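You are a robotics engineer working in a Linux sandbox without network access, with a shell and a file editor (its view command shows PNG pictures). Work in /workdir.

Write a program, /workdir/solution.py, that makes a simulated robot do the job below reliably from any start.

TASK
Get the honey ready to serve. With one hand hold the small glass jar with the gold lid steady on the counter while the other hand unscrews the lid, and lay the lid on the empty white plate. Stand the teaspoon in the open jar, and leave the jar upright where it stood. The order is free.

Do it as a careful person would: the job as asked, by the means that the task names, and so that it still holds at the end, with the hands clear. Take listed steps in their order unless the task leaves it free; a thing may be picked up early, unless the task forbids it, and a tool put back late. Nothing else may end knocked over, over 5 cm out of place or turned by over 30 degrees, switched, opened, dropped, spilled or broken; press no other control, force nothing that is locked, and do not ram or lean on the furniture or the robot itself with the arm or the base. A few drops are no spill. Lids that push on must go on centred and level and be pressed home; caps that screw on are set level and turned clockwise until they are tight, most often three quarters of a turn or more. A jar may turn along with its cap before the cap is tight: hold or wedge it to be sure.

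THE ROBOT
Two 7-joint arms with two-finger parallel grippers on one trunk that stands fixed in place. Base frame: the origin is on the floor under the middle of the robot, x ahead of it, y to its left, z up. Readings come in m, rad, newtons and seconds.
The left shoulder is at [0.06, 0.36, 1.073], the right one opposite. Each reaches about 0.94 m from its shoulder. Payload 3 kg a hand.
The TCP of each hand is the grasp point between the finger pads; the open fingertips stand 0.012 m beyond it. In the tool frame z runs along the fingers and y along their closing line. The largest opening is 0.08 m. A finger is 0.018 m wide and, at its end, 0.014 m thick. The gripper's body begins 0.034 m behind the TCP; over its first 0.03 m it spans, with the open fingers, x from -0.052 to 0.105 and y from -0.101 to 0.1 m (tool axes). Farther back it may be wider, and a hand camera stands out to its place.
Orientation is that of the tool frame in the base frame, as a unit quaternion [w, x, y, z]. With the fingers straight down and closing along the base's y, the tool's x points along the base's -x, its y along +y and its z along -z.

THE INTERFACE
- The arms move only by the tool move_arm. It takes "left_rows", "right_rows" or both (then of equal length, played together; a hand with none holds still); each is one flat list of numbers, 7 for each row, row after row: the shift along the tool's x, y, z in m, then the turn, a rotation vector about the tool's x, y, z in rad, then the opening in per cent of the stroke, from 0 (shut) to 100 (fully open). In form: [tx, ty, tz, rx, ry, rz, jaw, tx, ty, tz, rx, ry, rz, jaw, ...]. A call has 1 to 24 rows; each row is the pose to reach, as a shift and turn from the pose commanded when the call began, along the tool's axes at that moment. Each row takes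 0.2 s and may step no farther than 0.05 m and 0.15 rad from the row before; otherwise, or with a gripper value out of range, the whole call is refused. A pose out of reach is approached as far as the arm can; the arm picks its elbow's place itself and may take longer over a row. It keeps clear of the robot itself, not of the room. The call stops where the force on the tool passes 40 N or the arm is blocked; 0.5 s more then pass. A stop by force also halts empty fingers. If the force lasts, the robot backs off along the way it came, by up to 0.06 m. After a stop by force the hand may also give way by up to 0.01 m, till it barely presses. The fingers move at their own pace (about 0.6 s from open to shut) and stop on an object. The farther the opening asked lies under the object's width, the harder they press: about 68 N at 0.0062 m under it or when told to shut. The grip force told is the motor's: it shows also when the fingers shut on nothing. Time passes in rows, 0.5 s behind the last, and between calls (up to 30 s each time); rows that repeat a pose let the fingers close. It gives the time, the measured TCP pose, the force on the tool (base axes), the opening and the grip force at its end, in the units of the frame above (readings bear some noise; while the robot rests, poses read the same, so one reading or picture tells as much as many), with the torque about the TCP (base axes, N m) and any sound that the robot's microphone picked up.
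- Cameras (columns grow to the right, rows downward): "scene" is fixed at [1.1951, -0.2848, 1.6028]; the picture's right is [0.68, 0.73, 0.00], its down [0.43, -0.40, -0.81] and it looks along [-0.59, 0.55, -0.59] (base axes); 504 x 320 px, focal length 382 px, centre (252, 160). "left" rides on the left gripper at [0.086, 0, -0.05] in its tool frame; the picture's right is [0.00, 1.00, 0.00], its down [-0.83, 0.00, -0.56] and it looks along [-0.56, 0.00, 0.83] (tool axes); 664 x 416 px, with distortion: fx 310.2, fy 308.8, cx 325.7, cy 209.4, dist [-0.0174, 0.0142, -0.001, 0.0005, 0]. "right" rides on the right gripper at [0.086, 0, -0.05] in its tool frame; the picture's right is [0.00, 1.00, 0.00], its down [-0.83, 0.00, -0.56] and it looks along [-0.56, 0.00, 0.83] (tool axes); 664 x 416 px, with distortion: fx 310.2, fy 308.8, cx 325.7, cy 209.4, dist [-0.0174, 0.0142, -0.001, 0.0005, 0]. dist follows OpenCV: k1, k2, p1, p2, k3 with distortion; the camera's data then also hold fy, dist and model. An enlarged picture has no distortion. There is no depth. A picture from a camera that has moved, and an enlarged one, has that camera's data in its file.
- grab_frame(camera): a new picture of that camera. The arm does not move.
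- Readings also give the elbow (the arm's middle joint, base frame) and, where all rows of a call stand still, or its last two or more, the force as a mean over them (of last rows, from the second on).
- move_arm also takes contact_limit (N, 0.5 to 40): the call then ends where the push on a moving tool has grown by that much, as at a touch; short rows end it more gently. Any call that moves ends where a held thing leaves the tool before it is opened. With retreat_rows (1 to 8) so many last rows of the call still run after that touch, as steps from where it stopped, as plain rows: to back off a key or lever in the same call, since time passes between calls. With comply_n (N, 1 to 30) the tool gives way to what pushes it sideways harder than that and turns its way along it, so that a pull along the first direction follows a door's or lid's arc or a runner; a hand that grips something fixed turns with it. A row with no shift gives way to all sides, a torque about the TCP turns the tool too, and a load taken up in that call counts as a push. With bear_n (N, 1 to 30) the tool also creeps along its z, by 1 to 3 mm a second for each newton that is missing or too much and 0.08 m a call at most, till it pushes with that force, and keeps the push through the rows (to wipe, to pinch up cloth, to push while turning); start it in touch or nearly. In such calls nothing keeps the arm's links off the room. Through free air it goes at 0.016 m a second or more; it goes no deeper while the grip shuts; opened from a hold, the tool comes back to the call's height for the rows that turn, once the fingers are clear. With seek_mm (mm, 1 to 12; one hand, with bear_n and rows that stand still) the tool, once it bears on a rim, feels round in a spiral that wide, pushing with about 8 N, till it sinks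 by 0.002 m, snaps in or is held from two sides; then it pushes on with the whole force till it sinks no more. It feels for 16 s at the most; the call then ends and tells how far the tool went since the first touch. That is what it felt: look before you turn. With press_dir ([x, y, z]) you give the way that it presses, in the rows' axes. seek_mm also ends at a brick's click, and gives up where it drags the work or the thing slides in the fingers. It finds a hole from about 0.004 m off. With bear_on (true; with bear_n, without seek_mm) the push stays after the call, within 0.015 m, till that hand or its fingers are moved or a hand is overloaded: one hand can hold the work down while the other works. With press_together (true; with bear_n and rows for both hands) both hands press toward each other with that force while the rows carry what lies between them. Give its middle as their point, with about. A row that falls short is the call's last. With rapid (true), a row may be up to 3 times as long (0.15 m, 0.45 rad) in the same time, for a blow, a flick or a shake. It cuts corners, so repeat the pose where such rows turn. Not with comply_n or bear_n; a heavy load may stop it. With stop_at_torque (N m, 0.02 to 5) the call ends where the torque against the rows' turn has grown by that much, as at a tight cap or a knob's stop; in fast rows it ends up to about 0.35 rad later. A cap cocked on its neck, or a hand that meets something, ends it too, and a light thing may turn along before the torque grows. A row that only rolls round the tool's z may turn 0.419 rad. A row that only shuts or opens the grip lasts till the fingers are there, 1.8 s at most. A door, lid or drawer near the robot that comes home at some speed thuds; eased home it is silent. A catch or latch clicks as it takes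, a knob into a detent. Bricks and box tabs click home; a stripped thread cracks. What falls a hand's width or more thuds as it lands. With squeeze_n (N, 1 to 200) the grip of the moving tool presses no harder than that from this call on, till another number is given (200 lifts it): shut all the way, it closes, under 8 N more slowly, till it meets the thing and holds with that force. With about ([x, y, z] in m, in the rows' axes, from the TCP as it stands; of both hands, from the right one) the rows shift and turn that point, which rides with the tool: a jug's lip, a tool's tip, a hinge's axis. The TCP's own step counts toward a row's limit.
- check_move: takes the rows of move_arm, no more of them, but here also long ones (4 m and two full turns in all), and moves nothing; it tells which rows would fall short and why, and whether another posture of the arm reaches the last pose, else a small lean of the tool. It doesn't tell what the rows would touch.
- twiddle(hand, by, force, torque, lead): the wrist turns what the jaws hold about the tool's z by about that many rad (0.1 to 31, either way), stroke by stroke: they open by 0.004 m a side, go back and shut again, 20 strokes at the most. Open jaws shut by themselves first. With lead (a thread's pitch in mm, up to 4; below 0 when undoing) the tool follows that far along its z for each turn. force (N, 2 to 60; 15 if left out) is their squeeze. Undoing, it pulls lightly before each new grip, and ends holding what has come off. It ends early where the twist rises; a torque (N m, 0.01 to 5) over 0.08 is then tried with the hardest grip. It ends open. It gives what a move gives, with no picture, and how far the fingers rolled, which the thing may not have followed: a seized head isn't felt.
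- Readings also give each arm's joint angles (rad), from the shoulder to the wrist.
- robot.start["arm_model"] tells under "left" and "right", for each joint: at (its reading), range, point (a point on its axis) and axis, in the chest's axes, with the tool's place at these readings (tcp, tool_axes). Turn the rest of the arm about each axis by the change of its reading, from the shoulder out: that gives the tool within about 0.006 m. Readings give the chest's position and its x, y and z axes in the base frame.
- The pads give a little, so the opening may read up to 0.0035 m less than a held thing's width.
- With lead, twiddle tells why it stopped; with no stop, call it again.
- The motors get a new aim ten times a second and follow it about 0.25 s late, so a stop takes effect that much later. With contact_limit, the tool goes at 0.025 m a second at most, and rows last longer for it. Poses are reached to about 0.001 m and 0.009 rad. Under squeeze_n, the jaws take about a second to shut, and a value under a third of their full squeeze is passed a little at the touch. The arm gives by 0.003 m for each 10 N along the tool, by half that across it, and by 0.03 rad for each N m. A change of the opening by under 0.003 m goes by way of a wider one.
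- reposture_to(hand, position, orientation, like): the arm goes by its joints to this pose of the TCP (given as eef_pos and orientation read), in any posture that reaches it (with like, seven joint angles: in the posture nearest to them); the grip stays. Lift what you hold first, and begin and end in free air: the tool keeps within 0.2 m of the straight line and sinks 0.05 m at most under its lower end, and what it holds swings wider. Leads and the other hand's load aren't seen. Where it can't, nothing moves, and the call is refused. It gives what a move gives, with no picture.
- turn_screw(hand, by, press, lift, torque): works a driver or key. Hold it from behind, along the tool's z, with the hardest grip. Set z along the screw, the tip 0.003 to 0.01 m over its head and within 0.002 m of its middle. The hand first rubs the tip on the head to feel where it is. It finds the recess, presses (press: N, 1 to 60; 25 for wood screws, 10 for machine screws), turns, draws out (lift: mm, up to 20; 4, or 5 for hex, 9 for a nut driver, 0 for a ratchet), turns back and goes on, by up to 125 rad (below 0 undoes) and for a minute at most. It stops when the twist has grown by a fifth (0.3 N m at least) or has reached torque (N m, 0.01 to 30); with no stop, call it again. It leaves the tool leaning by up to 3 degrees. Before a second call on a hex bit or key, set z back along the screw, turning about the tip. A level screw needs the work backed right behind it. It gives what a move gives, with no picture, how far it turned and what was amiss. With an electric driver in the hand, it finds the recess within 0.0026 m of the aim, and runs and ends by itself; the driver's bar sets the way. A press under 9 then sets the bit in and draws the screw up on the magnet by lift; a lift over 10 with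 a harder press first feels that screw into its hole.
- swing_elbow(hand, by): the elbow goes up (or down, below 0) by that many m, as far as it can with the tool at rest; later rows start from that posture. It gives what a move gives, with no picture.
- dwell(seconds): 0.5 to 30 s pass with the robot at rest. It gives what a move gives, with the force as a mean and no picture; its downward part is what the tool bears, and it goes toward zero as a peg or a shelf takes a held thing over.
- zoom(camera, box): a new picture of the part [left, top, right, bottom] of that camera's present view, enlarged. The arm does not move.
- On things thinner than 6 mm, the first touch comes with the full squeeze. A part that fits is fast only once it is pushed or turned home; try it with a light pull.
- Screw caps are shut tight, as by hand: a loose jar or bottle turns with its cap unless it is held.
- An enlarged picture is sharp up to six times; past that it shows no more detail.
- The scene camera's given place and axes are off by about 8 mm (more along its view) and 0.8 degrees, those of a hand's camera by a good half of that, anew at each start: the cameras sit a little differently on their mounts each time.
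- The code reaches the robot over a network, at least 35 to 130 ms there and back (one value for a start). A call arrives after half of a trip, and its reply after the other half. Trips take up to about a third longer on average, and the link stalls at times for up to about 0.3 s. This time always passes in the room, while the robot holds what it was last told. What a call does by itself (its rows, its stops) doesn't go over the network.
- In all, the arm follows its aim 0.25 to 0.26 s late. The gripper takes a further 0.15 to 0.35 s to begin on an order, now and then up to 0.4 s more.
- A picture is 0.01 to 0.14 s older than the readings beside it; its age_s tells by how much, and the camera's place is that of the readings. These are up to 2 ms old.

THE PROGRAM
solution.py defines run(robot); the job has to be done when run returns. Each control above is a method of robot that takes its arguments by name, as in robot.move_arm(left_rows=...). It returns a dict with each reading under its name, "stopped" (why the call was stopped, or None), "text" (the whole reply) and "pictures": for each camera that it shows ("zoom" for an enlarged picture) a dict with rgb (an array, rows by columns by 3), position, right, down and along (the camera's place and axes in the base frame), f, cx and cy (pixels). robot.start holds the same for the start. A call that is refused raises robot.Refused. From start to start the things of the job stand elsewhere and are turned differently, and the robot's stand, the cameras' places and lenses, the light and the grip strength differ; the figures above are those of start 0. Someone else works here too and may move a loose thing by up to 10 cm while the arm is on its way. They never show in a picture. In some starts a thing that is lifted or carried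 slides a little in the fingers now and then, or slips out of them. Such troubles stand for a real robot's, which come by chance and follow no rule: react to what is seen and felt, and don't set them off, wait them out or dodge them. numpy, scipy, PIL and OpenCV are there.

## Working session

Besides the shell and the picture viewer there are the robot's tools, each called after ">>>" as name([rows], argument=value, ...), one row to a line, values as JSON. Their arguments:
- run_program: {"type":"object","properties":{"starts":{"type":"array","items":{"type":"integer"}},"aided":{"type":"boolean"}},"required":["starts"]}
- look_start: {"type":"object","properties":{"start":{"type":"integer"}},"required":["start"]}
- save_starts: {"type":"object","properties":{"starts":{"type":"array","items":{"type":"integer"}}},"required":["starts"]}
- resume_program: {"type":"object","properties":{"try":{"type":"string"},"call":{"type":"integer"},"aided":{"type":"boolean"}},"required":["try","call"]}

Start 0 reads:
t: 0.0
left_eef_pos: [0.4841, 0.3596, 1.2997]
left_orientation: [0.0, 0.0, 1.0, 0.0]
left_ft_force: [0.0, 0.3, 0.4]
left_torque: [0.01, 0.0, 0.0]
left_gripper_width: 0.0801
left_gripper_force: 0.0
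left_joint angles: [0.068, -0.382, -0.052, 1.881, -0.019, 1.642, 0.019]
left_elbow: [0.0179, 0.3665, 1.3937]
right_eef_pos: [0.4786, -0.0794, 1.2164]
right_orientation: [0.0, 0.0, 1.0, 0.0]
right_ft_force: [-0.7, -0.2, -0.1]
right_torque: [-0.02, 0.0, 0.01]
right_gripper_width: 0.0801
right_gripper_force: 0.1
right_joint angles: [0.471, -0.183, 0.108, 1.901, 0.019, 1.422, 0.574]
right_elbow: [0.0746, -0.3407, 1.3977]
chest position: [-0.0001, 0.0001, 1.0729]
chest axes: [[1.0, -0.0002, 0.0], [0.0002, 1.0, 0.0], [0.0, 0.0, 1.0]]
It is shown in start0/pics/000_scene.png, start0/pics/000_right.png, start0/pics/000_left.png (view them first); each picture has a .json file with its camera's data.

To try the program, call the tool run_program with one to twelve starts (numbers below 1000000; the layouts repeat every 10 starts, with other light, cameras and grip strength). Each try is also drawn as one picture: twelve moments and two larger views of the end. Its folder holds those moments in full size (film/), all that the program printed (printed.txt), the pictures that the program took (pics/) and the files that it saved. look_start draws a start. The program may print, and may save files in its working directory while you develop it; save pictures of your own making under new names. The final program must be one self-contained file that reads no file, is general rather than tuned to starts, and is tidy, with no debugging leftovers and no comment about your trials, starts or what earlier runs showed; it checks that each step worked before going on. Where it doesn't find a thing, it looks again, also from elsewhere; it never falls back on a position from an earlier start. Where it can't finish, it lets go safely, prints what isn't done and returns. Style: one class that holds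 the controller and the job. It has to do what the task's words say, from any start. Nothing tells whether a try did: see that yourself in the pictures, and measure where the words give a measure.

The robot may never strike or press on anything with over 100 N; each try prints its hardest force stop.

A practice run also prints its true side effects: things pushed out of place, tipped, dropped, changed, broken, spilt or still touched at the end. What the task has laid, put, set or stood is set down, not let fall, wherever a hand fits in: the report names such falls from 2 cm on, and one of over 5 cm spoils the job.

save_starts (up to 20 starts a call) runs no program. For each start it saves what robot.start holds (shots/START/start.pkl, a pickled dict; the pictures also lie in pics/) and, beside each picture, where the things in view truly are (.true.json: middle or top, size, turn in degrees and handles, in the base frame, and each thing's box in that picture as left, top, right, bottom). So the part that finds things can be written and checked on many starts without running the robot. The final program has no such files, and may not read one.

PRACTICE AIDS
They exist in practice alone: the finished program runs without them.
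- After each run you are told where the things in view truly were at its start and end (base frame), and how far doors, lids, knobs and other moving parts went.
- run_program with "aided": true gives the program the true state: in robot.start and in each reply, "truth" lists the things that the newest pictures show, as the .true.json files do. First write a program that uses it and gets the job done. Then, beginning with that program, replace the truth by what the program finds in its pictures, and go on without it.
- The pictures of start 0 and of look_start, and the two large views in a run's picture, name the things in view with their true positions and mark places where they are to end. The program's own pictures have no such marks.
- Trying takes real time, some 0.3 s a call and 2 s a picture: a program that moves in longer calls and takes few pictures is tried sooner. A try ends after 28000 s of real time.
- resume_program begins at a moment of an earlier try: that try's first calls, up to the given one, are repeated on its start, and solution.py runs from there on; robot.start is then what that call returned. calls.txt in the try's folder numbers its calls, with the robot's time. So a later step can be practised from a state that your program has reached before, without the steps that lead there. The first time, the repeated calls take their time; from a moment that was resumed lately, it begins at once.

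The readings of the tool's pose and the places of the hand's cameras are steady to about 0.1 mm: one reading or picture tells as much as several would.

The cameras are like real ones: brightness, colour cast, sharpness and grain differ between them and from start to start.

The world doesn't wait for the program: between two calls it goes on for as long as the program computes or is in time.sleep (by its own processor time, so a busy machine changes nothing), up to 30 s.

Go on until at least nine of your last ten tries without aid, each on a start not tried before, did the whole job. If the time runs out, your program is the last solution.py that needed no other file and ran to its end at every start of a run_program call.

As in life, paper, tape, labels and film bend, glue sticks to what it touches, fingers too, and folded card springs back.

```bash
cd /workdir; ls -laR . | head -50; cat start0/pics/*.json; nproc; free -g; python3 -c "import cv2, scipy, numpy; print(cv2.__version__, scipy.__version__, numpy.__version__)"; python3 --version
```

```text
.:
total 16
drwxr-xr-x  4 agent agent 4096 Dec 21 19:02 .
drwxr-xr-x 22 root  root  4096 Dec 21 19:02 ..
drwxr-xr-x  2 agent agent 4096 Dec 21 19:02 pics
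drwxr-xr-x  3 agent agent 4096 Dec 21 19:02 start0

./pics:
total 8
drwxr-xr-x 2 agent agent 4096 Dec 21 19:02 .
drwxr-xr-x 4 agent agent 4096 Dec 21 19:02 ..

./start0:
total 12
drwxr-xr-x 3 agent agent 4096 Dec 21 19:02 .
drwxr-xr-x 4 agent agent 4096 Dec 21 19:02 ..
drwxr-xr-x 2 agent agent 4096 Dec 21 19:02 pics

./start0/pics:
total 1032
drwxr-xr-x 2 agent agent   4096 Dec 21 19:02 .
drwxr-xr-x 3 agent agent   4096 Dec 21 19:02 ..
-rw-r--r-- 1 agent agent    272 Jan  1  1970 000_left.json
-rw-r--r-- 1 agent agent 370242 Jan  1  1970 000_left.png
-rw-r--r-- 1 agent agent    271 Jan  1  1970 000_right.json
-rw-r--r-- 1 agent agent 386232 Jan  1  1970 000_right.png
-rw-r--r-- 1 agent agent    198 Jan  1  1970 000_scene.json
-rw-r--r-- 1 agent agent 273141 Jan  1  1970 000_scene.png
{"position": [0.3983, 0.36, 1.3498], "right": [0.0009, 1.0, 0.0001], "down": [0.8271, -0.0008, 0.5621], "along": [0.5621, -0.0005, -0.8271], "f": 310.2, "cx": 325.7, "cy": 209.4, "fy": 308.8, "dist": [-0.0174, 0.0142, -0.001, 0.0005, 0], "model": "radial", "age_s": 0.021}{"position": [0.3925, -0.0797, 1.2658], "right": [0.001, 1.0, 0.0003], "down": [0.827, -0.001, 0.5621], "along": [0.5621, -0.0004, -0.827], "f": 310.2, "cx": 325.7, "cy": 209.4, "fy": 308.8, "dist": [-0.0174, 0.0142, -0.001, 0.0005, 0], "model": "radial", "age_s": 0.039}{"position": [1.1951, -0.2848, 1.6028], "right": [0.6794, 0.7338, 0.0], "down": [0.4334, -0.4013, -0.8069], "along": [-0.5921, 0.5482, -0.5907], "f": 381.5, "cx": 252.0, "cy": 160.0, "age_s": 0.074}2
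               total        used        free      shared  buff/cache   available
Mem:               3           0           3           0           0           3
Swap:              0           0           0
4.12.0 1.16.1 2.3.5
Python 3.13.15
```

View /workdir/start0/pics/000_scene.png

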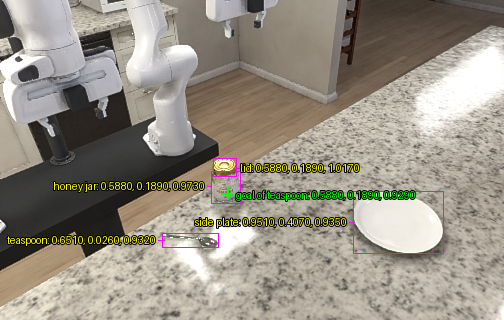

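View /workdir/start0/pics/000_right.png

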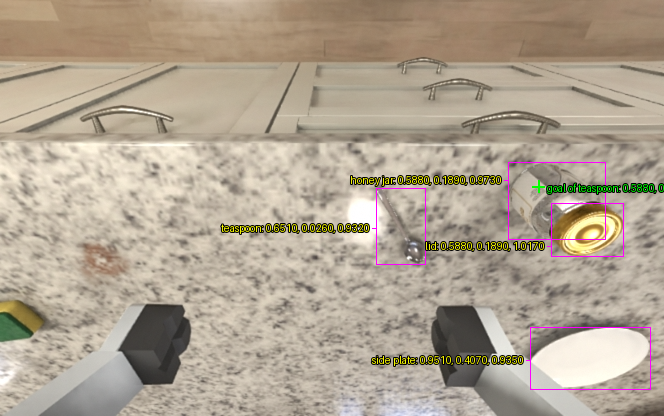

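View /workdir/start0/pics/000_left.png

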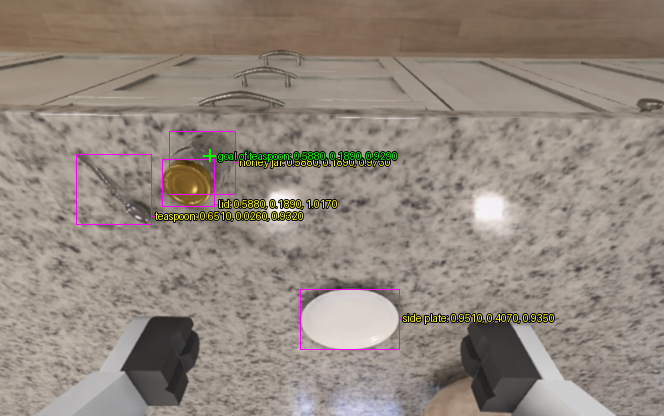

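>>> save_starts(starts=[0,1,2,3,4,5,6,7,8,9,10,11,12,13,14,15,16,17,18,19])

```text
shots/0: start.pkl, pics/000_scene.true.json, pics/000_right.true.json, pics/000_left.true.json
shots/1: start.pkl, pics/000_scene.true.json, pics/000_right.true.json, pics/000_left.true.json
shots/2: start.pkl, pics/000_scene.true.json, pics/000_right.true.json, pics/000_left.true.json
shots/3: start.pkl, pics/000_scene.true.json, pics/000_right.true.json, pics/000_left.true.json
shots/4: start.pkl, pics/000_scene.true.json, pics/000_right.true.json, pics/000_left.true.json
shots/5: start.pkl, pics/000_scene.true.json, pics/000_right.true.json, pics/000_left.true.json
shots/6: start.pkl, pics/000_scene.true.json, pics/000_right.true.json, pics/000_left.true.json
shots/7: start.pkl, pics/000_scene.true.json, pics/000_right.true.json, pics/000_left.true.json
shots/8: start.pkl, pics/000_scene.true.json, pics/000_right.true.json, pics/000_left.true.json
shots/9: start.pkl, pics/000_scene.true.json, pics/000_right.true.json, pics/000_left.true.json
shots/10: start.pkl, pics/000_scene.true.json, pics/000_right.true.json, pics/000_left.true.json
shots/11: start.pkl, pics/000_scene.true.json, pics/000_right.true.json, pics/000_left.true.json
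shots/12: start.pkl, pics/000_scene.true.json, pics/000_right.true.json, pics/000_left.true.json
shots/13: start.pkl, pics/000_scene.true.json, pics/000_right.true.json, pics/000_left.true.json
shots/14: start.pkl, pics/000_scene.true.json, pics/000_right.true.json, pics/000_left.true.json
shots/15: start.pkl, pics/000_scene.true.json, pics/000_right.true.json, pics/000_left.true.json
shots/16: start.pkl, pics/000_scene.true.json, pics/000_right.true.json, pics/000_left.true.json
shots/17: start.pkl, pics/000_scene.true.json, pics/000_right.true.json, pics/000_left.true.json
shots/18: start.pkl, pics/000_scene.true.json, pics/000_right.true.json, pics/000_left.true.json
shots/19: start.pkl, pics/000_scene.true.json, pics/000_right.true.json, pics/000_left.true.json
```

```bash
cd /workdir; ls shots/0 shots/0/pics; cat shots/0/pics/*.true.json; echo; python3 -c "
import pickle
s=pickle.load(open('shots/0/start.pkl','rb'))
for k,v in s.items():
    if k=='pictures':
        for c,p in v.items():
            print(c,{kk:(vv if kk!='rgb' else vv.shape) for kk,vv in p.items()})
    else: print(k,':',v)
"
```

```text
shots/0:
pics
start.pkl

shots/0/pics:
000_left.json
000_left.png
000_left.true.json
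000_right.json
000_right.png
000_right.true.json
000_scene.json
000_scene.png
000_scene.true.json
{"time_s": 0.0, "things": [{"name": "honey jar", "centre": [0.588, 0.189, 0.973], "size": [0.07, 0.07, 0.096], "yaw": 48.0, "tilt": 0, "foot_top_z": [0.925, 1.021], "box": [169, 131, 235, 194]}, {"name": "side plate", "centre": [0.951, 0.407, 0.935], "size": [0.2, 0.197, 0.02], "yaw": -27.0, "tilt": 0, "foot_top_z": [0.925, 0.945], "box": [300, 289, 399, 349]}, {"name": "teaspoon", "centre": [0.651, 0.026, 0.932], "size": [0.14, 0.029, 0.014], "yaw": 31.0, "tilt": 0, "foot_top_z": [0.925, 0.939], "handles": [[0.634, 0.016, 0.932]], "box": [76, 154, 151, 224]}, {"name": "honey jar", "top": [0.588, 0.189, 0.929], "size": [0.048, 0.048], "yaw": 48.0}, {"name": "lid", "centre": [0.588, 0.189, 1.017], "size": [0.06, 0.059, 0.014], "yaw": 48.0, "tilt": 0, "foot_top_z": [1.01, 1.024], "box": [162, 159, 214, 206]}]}{"time_s": 0.0, "things": [{"name": "honey jar", "centre": [0.588, 0.189, 0.973], "size": [0.07, 0.07, 0.096], "yaw": 48.0, "tilt": 0, "foot_top_z": [0.925, 1.021], "box": [508, 162, 605, 239]}, {"name": "side plate", "centre": [0.951, 0.407, 0.935], "size": [0.2, 0.197, 0.02], "yaw": -27.0, "tilt": 0, "foot_top_z": [0.925, 0.945], "box": [530, 327, 650, 389]}, {"name": "teaspoon", "centre": [0.651, 0.026, 0.932], "size": [0.14, 0.029, 0.014], "yaw": 31.0, "tilt": 0, "foot_top_z": [0.925, 0.939], "handles": [[0.634, 0.016, 0.932]], "box": [376, 188, 425, 264]}, {"name": "honey jar", "top": [0.588, 0.189, 0.929], "size": [0.048, 0.048], "yaw": 48.0}, {"name": "lid", "centre": [0.588, 0.189, 1.017], "size": [0.06, 0.059, 0.014], "yaw": 48.0, "tilt": 0, "foot_top_z": [1.01, 1.024], "box": [551, 203, 623, 256]}]}{"time_s": 0.0, "things": [{"name": "honey jar", "centre": [0.588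, 0.189, 0.973], "size": [0.07, 0.07, 0.096], "yaw": 48.0, "tilt": 0, "foot_top_z": [0.925, 1.021], "box": [211, 171, 240, 203]}, {"name": "side plate", "centre": [0.951, 0.407, 0.935], "size": [0.2, 0.197, 0.02], "yaw": -27.0, "tilt": 0, "foot_top_z": [0.925, 0.945], "box": [353, 191, 443, 253]}, {"name": "teaspoon", "centre": [0.651, 0.026, 0.932], "size": [0.14, 0.029, 0.014], "yaw": 31.0, "tilt": 0, "foot_top_z": [0.925, 0.939], "handles": [[0.634, 0.016, 0.932]], "box": [162, 233, 218, 247]}, {"name": "honey jar", "top": [0.588, 0.189, 0.929], "size": [0.048, 0.048], "yaw": 48.0}, {"name": "lid", "centre": [0.588, 0.189, 1.017], "size": [0.06, 0.059, 0.014], "yaw": 48.0, "tilt": 0, "foot_top_z": [1.01, 1.024], "box": [213, 158, 236, 176]}]}
stopped : None
text : t: 0.0
left_eef_pos: [0.4841, 0.3596, 1.2997]
left_orientation: [0.0, 0.0, 1.0, 0.0]
left_ft_force: [0.0, 0.3, 0.4]
left_torque: [0.01, 0.0, 0.0]
left_gripper_width: 0.0801
left_gripper_force: 0.0
left_joint angles: [0.068, -0.382, -0.052, 1.881, -0.019, 1.642, 0.019]
left_elbow: [0.0179, 0.3665, 1.3937]
right_eef_pos: [0.4786, -0.0794, 1.2164]
right_orientation: [0.0, 0.0, 1.0, 0.0]
right_ft_force: [-0.7, -0.2, -0.1]
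right_torque: [-0.02, 0.0, 0.01]
right_gripper_width: 0.0801
right_gripper_force: 0.1
right_joint angles: [0.471, -0.183, 0.108, 1.901, 0.019, 1.422, 0.574]
right_elbow: [0.0746, -0.3407, 1.3977]
chest position: [-0.0001, 0.0001, 1.0729]
chest axes: [[1.0, -0.0002, 0.0], [0.0002, 1.0, 0.0], [0.0, 0.0, 1.0]]
t : 0.0
left_eef_pos : [0.4841, 0.3596, 1.2997]
left_orientation : [0.0, 0.0, 1.0, 0.0]
left_ft_force : [0.0, 0.3, 0.4]
left_torque : [0.01, 0.0, 0.0]
left_gripper_width : 0.0801
left_gripper_force : 0.0
left_joint angles : [0.068, -0.382, -0.052, 1.881, -0.019, 1.642, 0.019]
left_elbow : [0.0179, 0.3665, 1.3937]
right_eef_pos : [0.4786, -0.0794, 1.2164]
right_orientation : [0.0, 0.0, 1.0, 0.0]
right_ft_force : [-0.7, -0.2, -0.1]
right_torque : [-0.02, 0.0, 0.01]
right_gripper_width : 0.0801
right_gripper_force : 0.1
right_joint angles : [0.471, -0.183, 0.108, 1.901, 0.019, 1.422, 0.574]
right_elbow : [0.0746, -0.3407, 1.3977]
chest position : [-0.0001, 0.0001, 1.0729]
chest axes : [[1.0, -0.0002, 0.0], [0.0002, 1.0, 0.0], [0.0, 0.0, 1.0]]
scene {'position': array([ 1.1951, -0.2848,  1.6028]), 'right': array([0.6794, 0.7338, 0.    ]), 'down': array([ 0.4334, -0.4013, -0.8069]), 'along': array([-0.5921,  0.5482, -0.5907]), 'f': 381.5, 'cx': 252.0, 'cy': 160.0, 'age_s': 0.074, 'rgb': (320, 504, 3)}
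right {'position': array([ 0.3925, -0.0797,  1.2658]), 'right': array([1.e-03, 1.e+00, 3.e-04]), 'down': array([ 0.827 , -0.001 ,  0.5621]), 'along': array([ 5.621e-01, -4.000e-04, -8.270e-01]), 'f': 310.2, 'cx': 325.7, 'cy': 209.4, 'fy': 308.8, 'dist': array([-0.0174,  0.0142, -0.001 ,  0.0005,  0.    ]), 'model': 'radial', 'age_s': 0.039, 'rgb': (416, 664, 3)}
left {'position': array([0.3983, 0.36  , 1.3498]), 'right': array([9.e-04, 1.e+00, 1.e-04]), 'down': array([ 8.271e-01, -8.000e-04,  5.621e-01]), 'along': array([ 5.621e-01, -5.000e-04, -8.271e-01]), 'f': 310.2, 'cx': 325.7, 'cy': 209.4, 'fy': 308.8, 'dist': array([-0.0174,  0.0142, -0.001 ,  0.0005,  0.    ]), 'model': 'radial', 'age_s': 0.021, 'rgb': (416, 664, 3)}
arm_model : {'left': {'at': [0.06877, -0.38223, -0.05166, 1.88077, -0.0192, 1.64253, 0.01937], 'range': [[-2.86234, 2.86234], [-1.72788, 1.72788], [-2.86234, 2.86234], [0.10472, 3.03687], [-2.86234, 2.86234], [-0.57596, 3.12414], [-3.64774, 2.07694]], 'point': [[0.06, 0.36, 0.0], [0.06, 0.36, 0.0], [-0.0576, 0.3681, 0.2932], [0.019, 0.3671, 0.3239], [0.396, 0.3613, 0.4337], [0.396, 0.3613, 0.4337], [0.484, 0.3596, 0.3267]], 'axis': [[0.0, 0.0, -1.0], [0.0688, 0.9976, 0.0], [0.3721, -0.0256, -0.9278], [0.0209, 0.9996, -0.0192], [-0.9972, 0.0195, -0.0717], [0.0196, 0.9998, 0.0], [0.0, 0.0, 1.0]], 'slides': [False, False, False, False, False, False, False], 'tcp': [0.484, 0.3596, 0.2267], 'tool_axes': [[-1.0, 0.0002, 0.0], [0.0002, 1.0, 0.0], [0.0, 0.0, -1.0]]}, 'right': {'at': [0.47072, -0.18326, 0.10821, 1.90154, 0.0199, 1.42244, 0.57439], 'range': [[-2.86234, 2.86234], [-1.72788, 1.72788], [-2.86234, 2.86234], [0.10472, 3.03687], [-2.86234, 2.86234], [-0.57596, 3.12414], [-3.64774, 2.07694]], 'point': [[0.06, -0.36, 0.0], [0.06, -0.36, 0.0], [0.0087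, -0.3861, 0.3107], [0.0765, -0.3416, 0.3257], [0.4047, -0.1273, 0.3504], [0.4047, -0.1273, 0.3504], [0.4786, -0.0795, 0.2434]], 'axis': [[0.0, 0.0, 1.0], [-0.4535, 0.8913, 0.0], [-0.1625, -0.0827, 0.9832], [-0.5455, 0.8379, -0.0197], [0.8304, 0.5372, -0.1479], [-0.5431, 0.8397, 0.0], [-0.0001, 0.0, -1.0]], 'slides': [False, False, False, False, False, False, False], 'tcp': [0.4786, -0.0796, 0.1434], 'tool_axes': [[-1.0, 0.0003, 0.0001], [0.0003, 1.0, 0.0], [-0.0001, 0.0, -1.0]]}}
```

```bash
cd /workdir; python3 -c "
import pickle,json,numpy as np
for i in range(20):
    s=pickle.load(open(f'shots/{i}/start.pkl','rb'))
    print('---',i, s['left_eef_pos'], s['right_eef_pos'], s['chest position'] if 'chest position' in s else None, s['pictures']['scene']['position'])
    seen={}
    for c in ['scene','left','right']:
        t=json.load(open(f'shots/{i}/pics/000_{c}.true.json'))
        t=t if isinstance(t,list) else t.get('things',t)
        for o in t:
            seen.setdefault(o['name'],[o,[]])[1].append(c)
    for n,(o,cs) in seen.items():
        print('   ',{k:v for k,v in o.items() if k!='box'},cs)
"
```

```text
--- 0 [0.4841, 0.3596, 1.2997] [0.4786, -0.0794, 1.2164] [-0.0001, 0.0001, 1.0729] [ 1.1951 -0.2848  1.6028]
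    {'name': 'honey jar', 'centre': [0.588, 0.189, 0.973], 'size': [0.07, 0.07, 0.096], 'yaw': 48.0, 'tilt': 0, 'foot_top_z': [0.925, 1.021]} ['scene', 'scene', 'left', 'left', 'right', 'right']
    {'name': 'side plate', 'centre': [0.951, 0.407, 0.935], 'size': [0.2, 0.197, 0.02], 'yaw': -27.0, 'tilt': 0, 'foot_top_z': [0.925, 0.945]} ['scene', 'left', 'right']
    {'name': 'teaspoon', 'centre': [0.651, 0.026, 0.932], 'size': [0.14, 0.029, 0.014], 'yaw': 31.0, 'tilt': 0, 'foot_top_z': [0.925, 0.939], 'handles': [[0.634, 0.016, 0.932]]} ['scene', 'left', 'right']
    {'name': 'lid', 'centre': [0.588, 0.189, 1.017], 'size': [0.06, 0.059, 0.014], 'yaw': 48.0, 'tilt': 0, 'foot_top_z': [1.01, 1.024]} ['scene', 'left', 'right']
--- 1 [0.4555, 0.3801, 1.2652] [0.5599, -0.1671, 1.2504] [-0.0001, 0.0001, 1.0729] [1.1381 0.6959 1.7951]
    {'name': 'honey jar', 'centre': [0.809, 0.253, 0.973], 'size': [0.07, 0.07, 0.096], 'yaw': 37.0, 'tilt': 0, 'foot_top_z': [0.925, 1.021]} ['scene', 'scene', 'left', 'left', 'right', 'right']
    {'name': 'side plate', 'centre': [0.624, 0.606, 0.935], 'size': [0.2, 0.197, 0.02], 'yaw': 5.0, 'tilt': 0, 'foot_top_z': [0.925, 0.945]} ['scene', 'left', 'right']
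    {'name': 'teaspoon', 'centre': [0.568, -0.114, 0.932], 'size': [0.14, 0.029, 0.014], 'yaw': -130.0, 'tilt': 0, 'foot_top_z': [0.925, 0.939], 'handles': [[0.58, -0.099, 0.932]]} ['scene', 'left', 'right']
    {'name': 'lid', 'centre': [0.809, 0.253, 1.017], 'size': [0.06, 0.059, 0.014], 'yaw': 37.0, 'tilt': 0, 'foot_top_z': [1.01, 1.024]} ['scene', 'left', 'right']
--- 2 [0.4724, 0.2077, 1.2903] [0.5543, -0.2295, 1.2485] [0.0002, -0.0001, 1.0732] [ 0.5989 -0.6824  1.5449]
    {'name': 'honey jar', 'centre': [0.844, 0.137, 0.973], 'size': [0.07, 0.07, 0.096], 'yaw': -74.0, 'tilt': 0, 'foot_top_z': [0.925, 1.021]} ['scene', 'scene', 'left', 'left', 'right', 'right']
    {'name': 'side plate', 'centre': [1.112, 0.196, 0.935], 'size': [0.2, 0.197, 0.02], 'yaw': 111.0, 'tilt': 0, 'foot_top_z': [0.925, 0.945]} ['scene', 'left', 'right']
    {'name': 'teaspoon', 'centre': [0.677, -0.071, 0.932], 'size': [0.14, 0.029, 0.014], 'yaw': -54.0, 'tilt': 0, 'foot_top_z': [0.925, 0.939], 'handles': [[0.665, -0.056, 0.932]]} ['scene', 'left', 'right']
--- 3 [0.5412, 0.198, 1.2518] [0.586, -0.3023, 1.2782] [-0.0002, -0.0001, 1.0731] [1.4078 0.0178 1.6217]
    {'name': 'honey jar', 'centre': [0.602, 0.001, 0.973], 'size': [0.07, 0.07, 0.096], 'yaw': 156.0, 'tilt': 0, 'foot_top_z': [0.925, 1.021]} ['scene', 'scene', 'left', 'left', 'right', 'right']
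    {'name': 'side plate', 'centre': [0.8, 0.338, 0.935], 'size': [0.2, 0.197, 0.02], 'yaw': 130.0, 'tilt': 0, 'foot_top_z': [0.925, 0.945]} ['scene', 'left', 'right']
    {'name': 'teaspoon', 'centre': [0.671, -0.314, 0.932], 'size': [0.14, 0.029, 0.014], 'yaw': -96.0, 'tilt': 0, 'foot_top_z': [0.925, 0.939], 'handles': [[0.673, -0.295, 0.932]]} ['scene', 'left', 'right']
    {'name': 'lid', 'centre': [0.602, 0.001, 1.017], 'size': [0.06, 0.059, 0.014], 'yaw': 156.0, 'tilt': 0, 'foot_top_z': [1.01, 1.024]} ['scene', 'left', 'right']
--- 4 [0.532, 0.1681, 1.2705] [0.6185, -0.2495, 1.2816] [0.0001, 0.0001, 1.0731] [1.3579 0.0234 1.6126]
    {'name': 'honey jar', 'centre': [0.575, -0.026, 0.973], 'size': [0.07, 0.07, 0.096], 'yaw': 122.0, 'tilt': 0, 'foot_top_z': [0.925, 1.021]} ['scene', 'scene', 'left', 'left', 'right', 'right']
    {'name': 'side plate', 'centre': [0.888, 0.338, 0.935], 'size': [0.2, 0.197, 0.02], 'yaw': -109.0, 'tilt': 0, 'foot_top_z': [0.925, 0.945]} ['scene', 'left', 'right']
    {'name': 'teaspoon', 'centre': [0.869, -0.034, 0.932], 'size': [0.14, 0.029, 0.014], 'yaw': 19.0, 'tilt': 0, 'foot_top_z': [0.925, 0.939], 'handles': [[0.851, -0.041, 0.932]]} ['scene', 'left', 'right']
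    {'name': 'lid', 'centre': [0.575, -0.026, 1.017], 'size': [0.06, 0.059, 0.014], 'yaw': 122.0, 'tilt': 0, 'foot_top_z': [1.01, 1.024]} ['scene', 'left', 'right']
--- 5 [0.5441, 0.3447, 1.2775] [0.5709, -0.0893, 1.2453] [-0.0, 0.0001, 1.0729] [ 1.2794 -0.1391  1.6152]
    {'name': 'honey jar', 'centre': [0.611, 0.183, 0.973], 'size': [0.07, 0.07, 0.096], 'yaw': 85.0, 'tilt': 0, 'foot_top_z': [0.925, 1.021]} ['scene', 'scene', 'left', 'left', 'right', 'right']
    {'name': 'side plate', 'centre': [0.754, 0.49, 0.935], 'size': [0.2, 0.197, 0.02], 'yaw': -42.0, 'tilt': 0, 'foot_top_z': [0.925, 0.945]} ['scene', 'left', 'right']
    {'name': 'teaspoon', 'centre': [0.589, -0.058, 0.932], 'size': [0.14, 0.029, 0.014], 'yaw': -158.0, 'tilt': 0, 'foot_top_z': [0.925, 0.939], 'handles': [[0.607, -0.051, 0.932]]} ['scene', 'left', 'right']
    {'name': 'lid', 'centre': [0.611, 0.183, 1.017], 'size': [0.06, 0.059, 0.014], 'yaw': 85.0, 'tilt': 0, 'foot_top_z': [1.01, 1.024]} ['scene', 'left', 'right']
--- 6 [0.5521, 0.1384, 1.2617] [0.4319, -0.3268, 1.2082] [-0.0, 0.0001, 1.0731] [1.157  0.1752 1.6507]
    {'name': 'honey jar', 'centre': [0.57, -0.165, 0.973], 'size': [0.07, 0.07, 0.096], 'yaw': -2.0, 'tilt': 0, 'foot_top_z': [0.925, 1.021]} ['scene', 'scene', 'left', 'left', 'right', 'right']
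    {'name': 'side plate', 'centre': [0.635, 0.213, 0.935], 'size': [0.2, 0.197, 0.02], 'yaw': -86.0, 'tilt': 0, 'foot_top_z': [0.925, 0.945]} ['scene', 'left', 'right']
    {'name': 'teaspoon', 'centre': [0.76, -0.077, 0.932], 'size': [0.14, 0.029, 0.014], 'yaw': 127.0, 'tilt': 0, 'foot_top_z': [0.925, 0.939], 'handles': [[0.772, -0.092, 0.932]]} ['scene', 'left', 'right']
    {'name': 'lid', 'centre': [0.57, -0.165, 1.017], 'size': [0.06, 0.059, 0.014], 'yaw': -2.0, 'tilt': 0, 'foot_top_z': [1.01, 1.024]} ['scene', 'left', 'right']
--- 7 [0.5641, 0.2632, 1.2467] [0.5472, -0.2719, 1.3044] [-0.0001, 0.0, 1.073] [0.9849 0.5972 1.7878]
    {'name': 'honey jar', 'centre': [0.615, 0.0, 0.973], 'size': [0.07, 0.07, 0.096], 'yaw': 155.0, 'tilt': 0, 'foot_top_z': [0.925, 1.021]} ['scene', 'scene', 'left', 'left', 'right', 'right']
    {'name': 'side plate', 'centre': [0.786, 0.384, 0.935], 'size': [0.2, 0.197, 0.02], 'yaw': -151.0, 'tilt': 0, 'foot_top_z': [0.925, 0.945]} ['scene', 'left', 'right']
    {'name': 'teaspoon', 'centre': [0.801, -0.024, 0.932], 'size': [0.14, 0.029, 0.014], 'yaw': -19.0, 'tilt': 0, 'foot_top_z': [0.925, 0.939], 'handles': [[0.783, -0.018, 0.932]]} ['scene', 'left', 'right']
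    {'name': 'lid', 'centre': [0.615, 0.0, 1.017], 'size': [0.06, 0.059, 0.014], 'yaw': 155.0, 'tilt': 0, 'foot_top_z': [1.01, 1.024]} ['scene', 'left', 'right']
--- 8 [0.464, 0.2995, 1.2805] [0.4759, -0.0944, 1.2363] [0.0001, 0.0, 1.0731] [ 0.8088 -0.6686  1.5706]
    {'name': 'honey jar', 'centre': [0.732, 0.244, 0.973], 'size': [0.07, 0.07, 0.096], 'yaw': -15.0, 'tilt': 0, 'foot_top_z': [0.925, 1.021]} ['scene', 'scene', 'left', 'left', 'right', 'right']
    {'name': 'side plate', 'centre': [0.479, 0.44, 0.935], 'size': [0.2, 0.197, 0.02], 'yaw': 63.0, 'tilt': 0, 'foot_top_z': [0.925, 0.945]} ['scene', 'left', 'right']
    {'name': 'teaspoon', 'centre': [0.472, -0.275, 0.932], 'size': [0.14, 0.029, 0.014], 'yaw': 116.0, 'tilt': 0, 'foot_top_z': [0.925, 0.939], 'handles': [[0.48, -0.293, 0.932]]} ['scene', 'left', 'right']
    {'name': 'lid', 'centre': [0.732, 0.244, 1.017], 'size': [0.06, 0.059, 0.014], 'yaw': -15.0, 'tilt': 0, 'foot_top_z': [1.01, 1.024]} ['scene', 'left', 'right']
--- 9 [0.5559, 0.3658, 1.2643] [0.5036, -0.1404, 1.2815] [0.0, 0.0002, 1.073] [1.0911 0.8067 1.6917]
    {'name': 'honey jar', 'centre': [0.925, 0.08, 0.973], 'size': [0.07, 0.07, 0.096], 'yaw': 115.0, 'tilt': 0, 'foot_top_z': [0.925, 1.021]} ['scene', 'scene', 'left', 'left', 'right', 'right']
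    {'name': 'side plate', 'centre': [0.871, 0.436, 0.935], 'size': [0.2, 0.197, 0.02], 'yaw': 157.0, 'tilt': 0, 'foot_top_z': [0.925, 0.945]} ['scene', 'left', 'right']
    {'name': 'teaspoon', 'centre': [0.723, 0.094, 0.932], 'size': [0.14, 0.029, 0.014], 'yaw': -73.0, 'tilt': 0, 'foot_top_z': [0.925, 0.939], 'handles': [[0.717, 0.112, 0.932]]} ['scene', 'left', 'right']
--- 10 [0.4715, 0.3733, 1.2099] [0.5539, -0.092, 1.2943] [0.0, -0.0, 1.073] [0.9056 0.6848 1.8142]
    {'name': 'honey jar', 'centre': [0.588, 0.189, 0.973], 'size': [0.07, 0.07, 0.096], 'yaw': 48.0, 'tilt': 0, 'foot_top_z': [0.925, 1.021]} ['scene', 'scene', 'left', 'left', 'right', 'right']
    {'name': 'side plate', 'centre': [0.951, 0.407, 0.935], 'size': [0.2, 0.197, 0.02], 'yaw': -26.0, 'tilt': 0, 'foot_top_z': [0.925, 0.945]} ['scene', 'left', 'right']
    {'name': 'teaspoon', 'centre': [0.651, 0.026, 0.932], 'size': [0.14, 0.029, 0.014], 'yaw': 31.0, 'tilt': 0, 'foot_top_z': [0.925, 0.939], 'handles': [[0.634, 0.016, 0.932]]} ['scene', 'left', 'right']
    {'name': 'lid', 'centre': [0.588, 0.189, 1.017], 'size': [0.06, 0.059, 0.014], 'yaw': 48.0, 'tilt': 0, 'foot_top_z': [1.01, 1.024]} ['scene', 'left', 'right']
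--- 11 [0.4531, 0.387, 1.2825] [0.6108, -0.142, 1.2633] [0.0001, 0.0, 1.0729] [0.8748 0.9582 1.7352]
    {'name': 'honey jar', 'centre': [0.809, 0.253, 0.973], 'size': [0.07, 0.07, 0.096], 'yaw': 37.0, 'tilt': 0, 'foot_top_z': [0.925, 1.021]} ['scene', 'scene', 'left', 'left', 'right', 'right']
    {'name': 'side plate', 'centre': [0.624, 0.606, 0.935], 'size': [0.2, 0.197, 0.02], 'yaw': 5.0, 'tilt': 0, 'foot_top_z': [0.925, 0.945]} ['scene', 'left', 'right']
    {'name': 'teaspoon', 'centre': [0.568, -0.114, 0.932], 'size': [0.14, 0.029, 0.014], 'yaw': -130.0, 'tilt': 0, 'foot_top_z': [0.925, 0.939], 'handles': [[0.58, -0.099, 0.932]]} ['scene', 'left', 'right']
--- 12 [0.5184, 0.236, 1.2411] [0.4601, -0.1534, 1.2407] [0.0, 0.0001, 1.0732] [ 0.5304 -0.8227  1.93  ]
    {'name': 'honey jar', 'centre': [0.844, 0.137, 0.973], 'size': [0.07, 0.07, 0.096], 'yaw': -74.0, 'tilt': 0, 'foot_top_z': [0.925, 1.021]} ['scene', 'scene', 'left', 'left', 'right', 'right']
    {'name': 'side plate', 'centre': [1.112, 0.196, 0.935], 'size': [0.2, 0.197, 0.02], 'yaw': 111.0, 'tilt': 0, 'foot_top_z': [0.925, 0.945]} ['scene', 'left', 'right']
    {'name': 'teaspoon', 'centre': [0.677, -0.071, 0.932], 'size': [0.14, 0.029, 0.014], 'yaw': -54.0, 'tilt': 0, 'foot_top_z': [0.925, 0.939], 'handles': [[0.665, -0.055, 0.932]]} ['scene', 'left', 'right']
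    {'name': 'lid', 'centre': [0.844, 0.137, 1.017], 'size': [0.06, 0.059, 0.014], 'yaw': -74.0, 'tilt': 0, 'foot_top_z': [1.01, 1.024]} ['scene', 'left', 'right']
--- 13 [0.6012, 0.2115, 1.2148] [0.5888, -0.3079, 1.2806] [0.0, 0.0001, 1.0731] [1.3856 0.247  1.6156]
    {'name': 'honey jar', 'centre': [0.602, 0.001, 0.973], 'size': [0.07, 0.07, 0.096], 'yaw': 156.0, 'tilt': 0, 'foot_top_z': [0.925, 1.021]} ['scene', 'scene', 'left', 'left', 'right', 'right']
    {'name': 'side plate', 'centre': [0.8, 0.338, 0.935], 'size': [0.2, 0.197, 0.02], 'yaw': 130.0, 'tilt': 0, 'foot_top_z': [0.925, 0.945]} ['scene', 'left', 'right']
    {'name': 'teaspoon', 'centre': [0.671, -0.314, 0.932], 'size': [0.14, 0.029, 0.014], 'yaw': -96.0, 'tilt': 0, 'foot_top_z': [0.925, 0.939], 'handles': [[0.673, -0.295, 0.932]]} ['scene', 'left', 'right']
    {'name': 'lid', 'centre': [0.602, 0.001, 1.017], 'size': [0.06, 0.059, 0.014], 'yaw': 156.0, 'tilt': 0, 'foot_top_z': [1.01, 1.024]} ['scene', 'left', 'right']
--- 14 [0.595, 0.2088, 1.1969] [0.5597, -0.2908, 1.2033] [0.0001, -0.0001, 1.073] [1.3771 0.0699 1.6235]
    {'name': 'honey jar', 'centre': [0.575, -0.026, 0.973], 'size': [0.07, 0.07, 0.096], 'yaw': 122.0, 'tilt': 0, 'foot_top_z': [0.925, 1.021]} ['scene', 'scene', 'left', 'left', 'right', 'right']
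    {'name': 'side plate', 'centre': [0.888, 0.338, 0.935], 'size': [0.2, 0.197, 0.02], 'yaw': -109.0, 'tilt': 0, 'foot_top_z': [0.925, 0.945]} ['scene', 'left', 'right']
    {'name': 'teaspoon', 'centre': [0.869, -0.034, 0.932], 'size': [0.14, 0.029, 0.014], 'yaw': 19.0, 'tilt': 0, 'foot_top_z': [0.925, 0.939], 'handles': [[0.851, -0.041, 0.932]]} ['scene', 'left', 'right']
    {'name': 'lid', 'centre': [0.575, -0.026, 1.017], 'size': [0.06, 0.059, 0.014], 'yaw': 122.0, 'tilt': 0, 'foot_top_z': [1.01, 1.024]} ['scene', 'left', 'right']
--- 15 [0.4462, 0.2811, 1.1982] [0.6128, -0.0749, 1.2198] [0.0, -0.0, 1.0729] [1.2993 0.4214 1.7044]
    {'name': 'honey jar', 'centre': [0.611, 0.183, 0.973], 'size': [0.07, 0.07, 0.096], 'yaw': 85.0, 'tilt': 0, 'foot_top_z': [0.925, 1.021]} ['scene', 'scene', 'left', 'left', 'right', 'right']
    {'name': 'side plate', 'centre': [0.754, 0.49, 0.935], 'size': [0.2, 0.197, 0.02], 'yaw': -42.0, 'tilt': 0, 'foot_top_z': [0.925, 0.945]} ['scene', 'left', 'right']
    {'name': 'teaspoon', 'centre': [0.589, -0.058, 0.932], 'size': [0.14, 0.029, 0.014], 'yaw': -157.0, 'tilt': 0, 'foot_top_z': [0.925, 0.939], 'handles': [[0.607, -0.05, 0.932]]} ['scene', 'left', 'right']
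    {'name': 'lid', 'centre': [0.611, 0.183, 1.017], 'size': [0.06, 0.059, 0.014], 'yaw': 85.0, 'tilt': 0, 'foot_top_z': [1.01, 1.024]} ['scene', 'left', 'right']
--- 16 [0.5706, 0.1342, 1.3024] [0.4514, -0.3386, 1.2784] [-0.0001, -0.0, 1.0731] [ 1.2327 -0.126   1.5923]
    {'name': 'honey jar', 'centre': [0.57, -0.165, 0.973], 'size': [0.07, 0.07, 0.096], 'yaw': -2.0, 'tilt': 0, 'foot_top_z': [0.925, 1.021]} ['scene', 'scene', 'left', 'left', 'right', 'right']
    {'name': 'side plate', 'centre': [0.635, 0.213, 0.935], 'size': [0.2, 0.197, 0.02], 'yaw': -86.0, 'tilt': 0, 'foot_top_z': [0.925, 0.945]} ['scene', 'left', 'right']
    {'name': 'teaspoon', 'centre': [0.76, -0.077, 0.932], 'size': [0.14, 0.029, 0.014], 'yaw': 127.0, 'tilt': 0, 'foot_top_z': [0.925, 0.939], 'handles': [[0.772, -0.092, 0.932]]} ['scene', 'left', 'right']
    {'name': 'lid', 'centre': [0.57, -0.165, 1.017], 'size': [0.06, 0.059, 0.014], 'yaw': -2.0, 'tilt': 0, 'foot_top_z': [1.01, 1.024]} ['scene', 'left', 'right']
--- 17 [0.489, 0.1591, 1.212] [0.5716, -0.3, 1.2882] [-0.0001, -0.0002, 1.073] [1.2165 0.3973 1.7354]
    {'name': 'honey jar', 'centre': [0.615, 0.0, 0.973], 'size': [0.07, 0.07, 0.096], 'yaw': 155.0, 'tilt': 0, 'foot_top_z': [0.925, 1.021]} ['scene', 'scene', 'left', 'left', 'right', 'right']
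    {'name': 'side plate', 'centre': [0.786, 0.384, 0.935], 'size': [0.2, 0.197, 0.02], 'yaw': -151.0, 'tilt': 0, 'foot_top_z': [0.925, 0.945]} ['scene', 'left', 'right']
    {'name': 'teaspoon', 'centre': [0.801, -0.024, 0.932], 'size': [0.14, 0.029, 0.014], 'yaw': -19.0, 'tilt': 0, 'foot_top_z': [0.925, 0.939], 'handles': [[0.783, -0.018, 0.932]]} ['scene', 'left', 'right']
    {'name': 'lid', 'centre': [0.615, 0.0, 1.017], 'size': [0.06, 0.059, 0.014], 'yaw': 155.0, 'tilt': 0, 'foot_top_z': [1.01, 1.024]} ['scene', 'left', 'right']
--- 18 [0.5577, 0.3821, 1.2269] [0.5065, -0.1148, 1.2497] [0.0003, -0.0, 1.073] [ 0.811  -0.4968  1.7853]
    {'name': 'honey jar', 'centre': [0.732, 0.244, 0.973], 'size': [0.07, 0.07, 0.096], 'yaw': -15.0, 'tilt': 0, 'foot_top_z': [0.925, 1.021]} ['scene', 'scene', 'left', 'left', 'right', 'right']
    {'name': 'side plate', 'centre': [0.479, 0.44, 0.935], 'size': [0.2, 0.197, 0.02], 'yaw': 63.0, 'tilt': 0, 'foot_top_z': [0.925, 0.945]} ['scene', 'left', 'right']
    {'name': 'teaspoon', 'centre': [0.472, -0.275, 0.932], 'size': [0.14, 0.029, 0.014], 'yaw': 116.0, 'tilt': 0, 'foot_top_z': [0.925, 0.939], 'handles': [[0.48, -0.293, 0.932]]} ['scene', 'left', 'right']
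    {'name': 'lid', 'centre': [0.732, 0.244, 1.017], 'size': [0.06, 0.059, 0.014], 'yaw': -15.0, 'tilt': 0, 'foot_top_z': [1.01, 1.024]} ['scene', 'left', 'right']
--- 19 [0.5445, 0.2745, 1.2445] [0.6225, -0.2063, 1.2683] [-0.0001, -0.0001, 1.0728] [1.3992 0.5591 1.5451]
    {'name': 'honey jar', 'centre': [0.925, 0.08, 0.973], 'size': [0.07, 0.07, 0.096], 'yaw': 115.0, 'tilt': 0, 'foot_top_z': [0.925, 1.021]} ['scene', 'scene', 'left', 'left', 'right', 'right']
    {'name': 'side plate', 'centre': [0.871, 0.436, 0.935], 'size': [0.2, 0.197, 0.02], 'yaw': 157.0, 'tilt': 0, 'foot_top_z': [0.925, 0.945]} ['scene', 'left', 'right']
    {'name': 'teaspoon', 'centre': [0.723, 0.094, 0.932], 'size': [0.14, 0.029, 0.014], 'yaw': -73.0, 'tilt': 0, 'foot_top_z': [0.925, 0.939], 'handles': [[0.717, 0.112, 0.932]]} ['scene', 'left', 'right']
```

```bash
cd /workdir; mkdir -p dev; cat > dev/mont.py <<'E'
import sys,cv2,numpy as np
def mont(files,out,cols,scale=1.0):
    ims=[cv2.imread(f) if isinstance(f,str) else f for f in files]
    h=max(i.shape[0] for i in ims); w=max(i.shape[1] for i in ims)
    rows=(len(ims)+cols-1)//cols
    M=np.zeros((rows*h,cols*w,3),np.uint8)
    for k,i in enumerate(ims):
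        M[k//cols*h:k//cols*h+i.shape[0],k%cols*w:k%cols*w+i.shape[1]]=i
    if scale!=1: M=cv2.resize(M,None,fx=scale,fy=scale,interpolation=cv2.INTER_AREA)
    cv2.imwrite(out,M)
if __name__=='__main__':
    mont(sys.argv[4:],sys.argv[1],int(sys.argv[2]),float(sys.argv[3]))
E
python3 dev/mont.py dev/m_scene.png 3 1 shots/{1,2,3,4,5,6,7,8,9}/pics/000_scene.png
python3 dev/mont.py dev/m_left.png 3 0.9 shots/{1,2,3,4,5,6,7,8,9}/pics/000_left.png
python3 dev/mont.py dev/m_right.png 3 0.9 shots/{1,2,3,4,5,6,7,8,9}/pics/000_right.png
```

```text
(no output)
```

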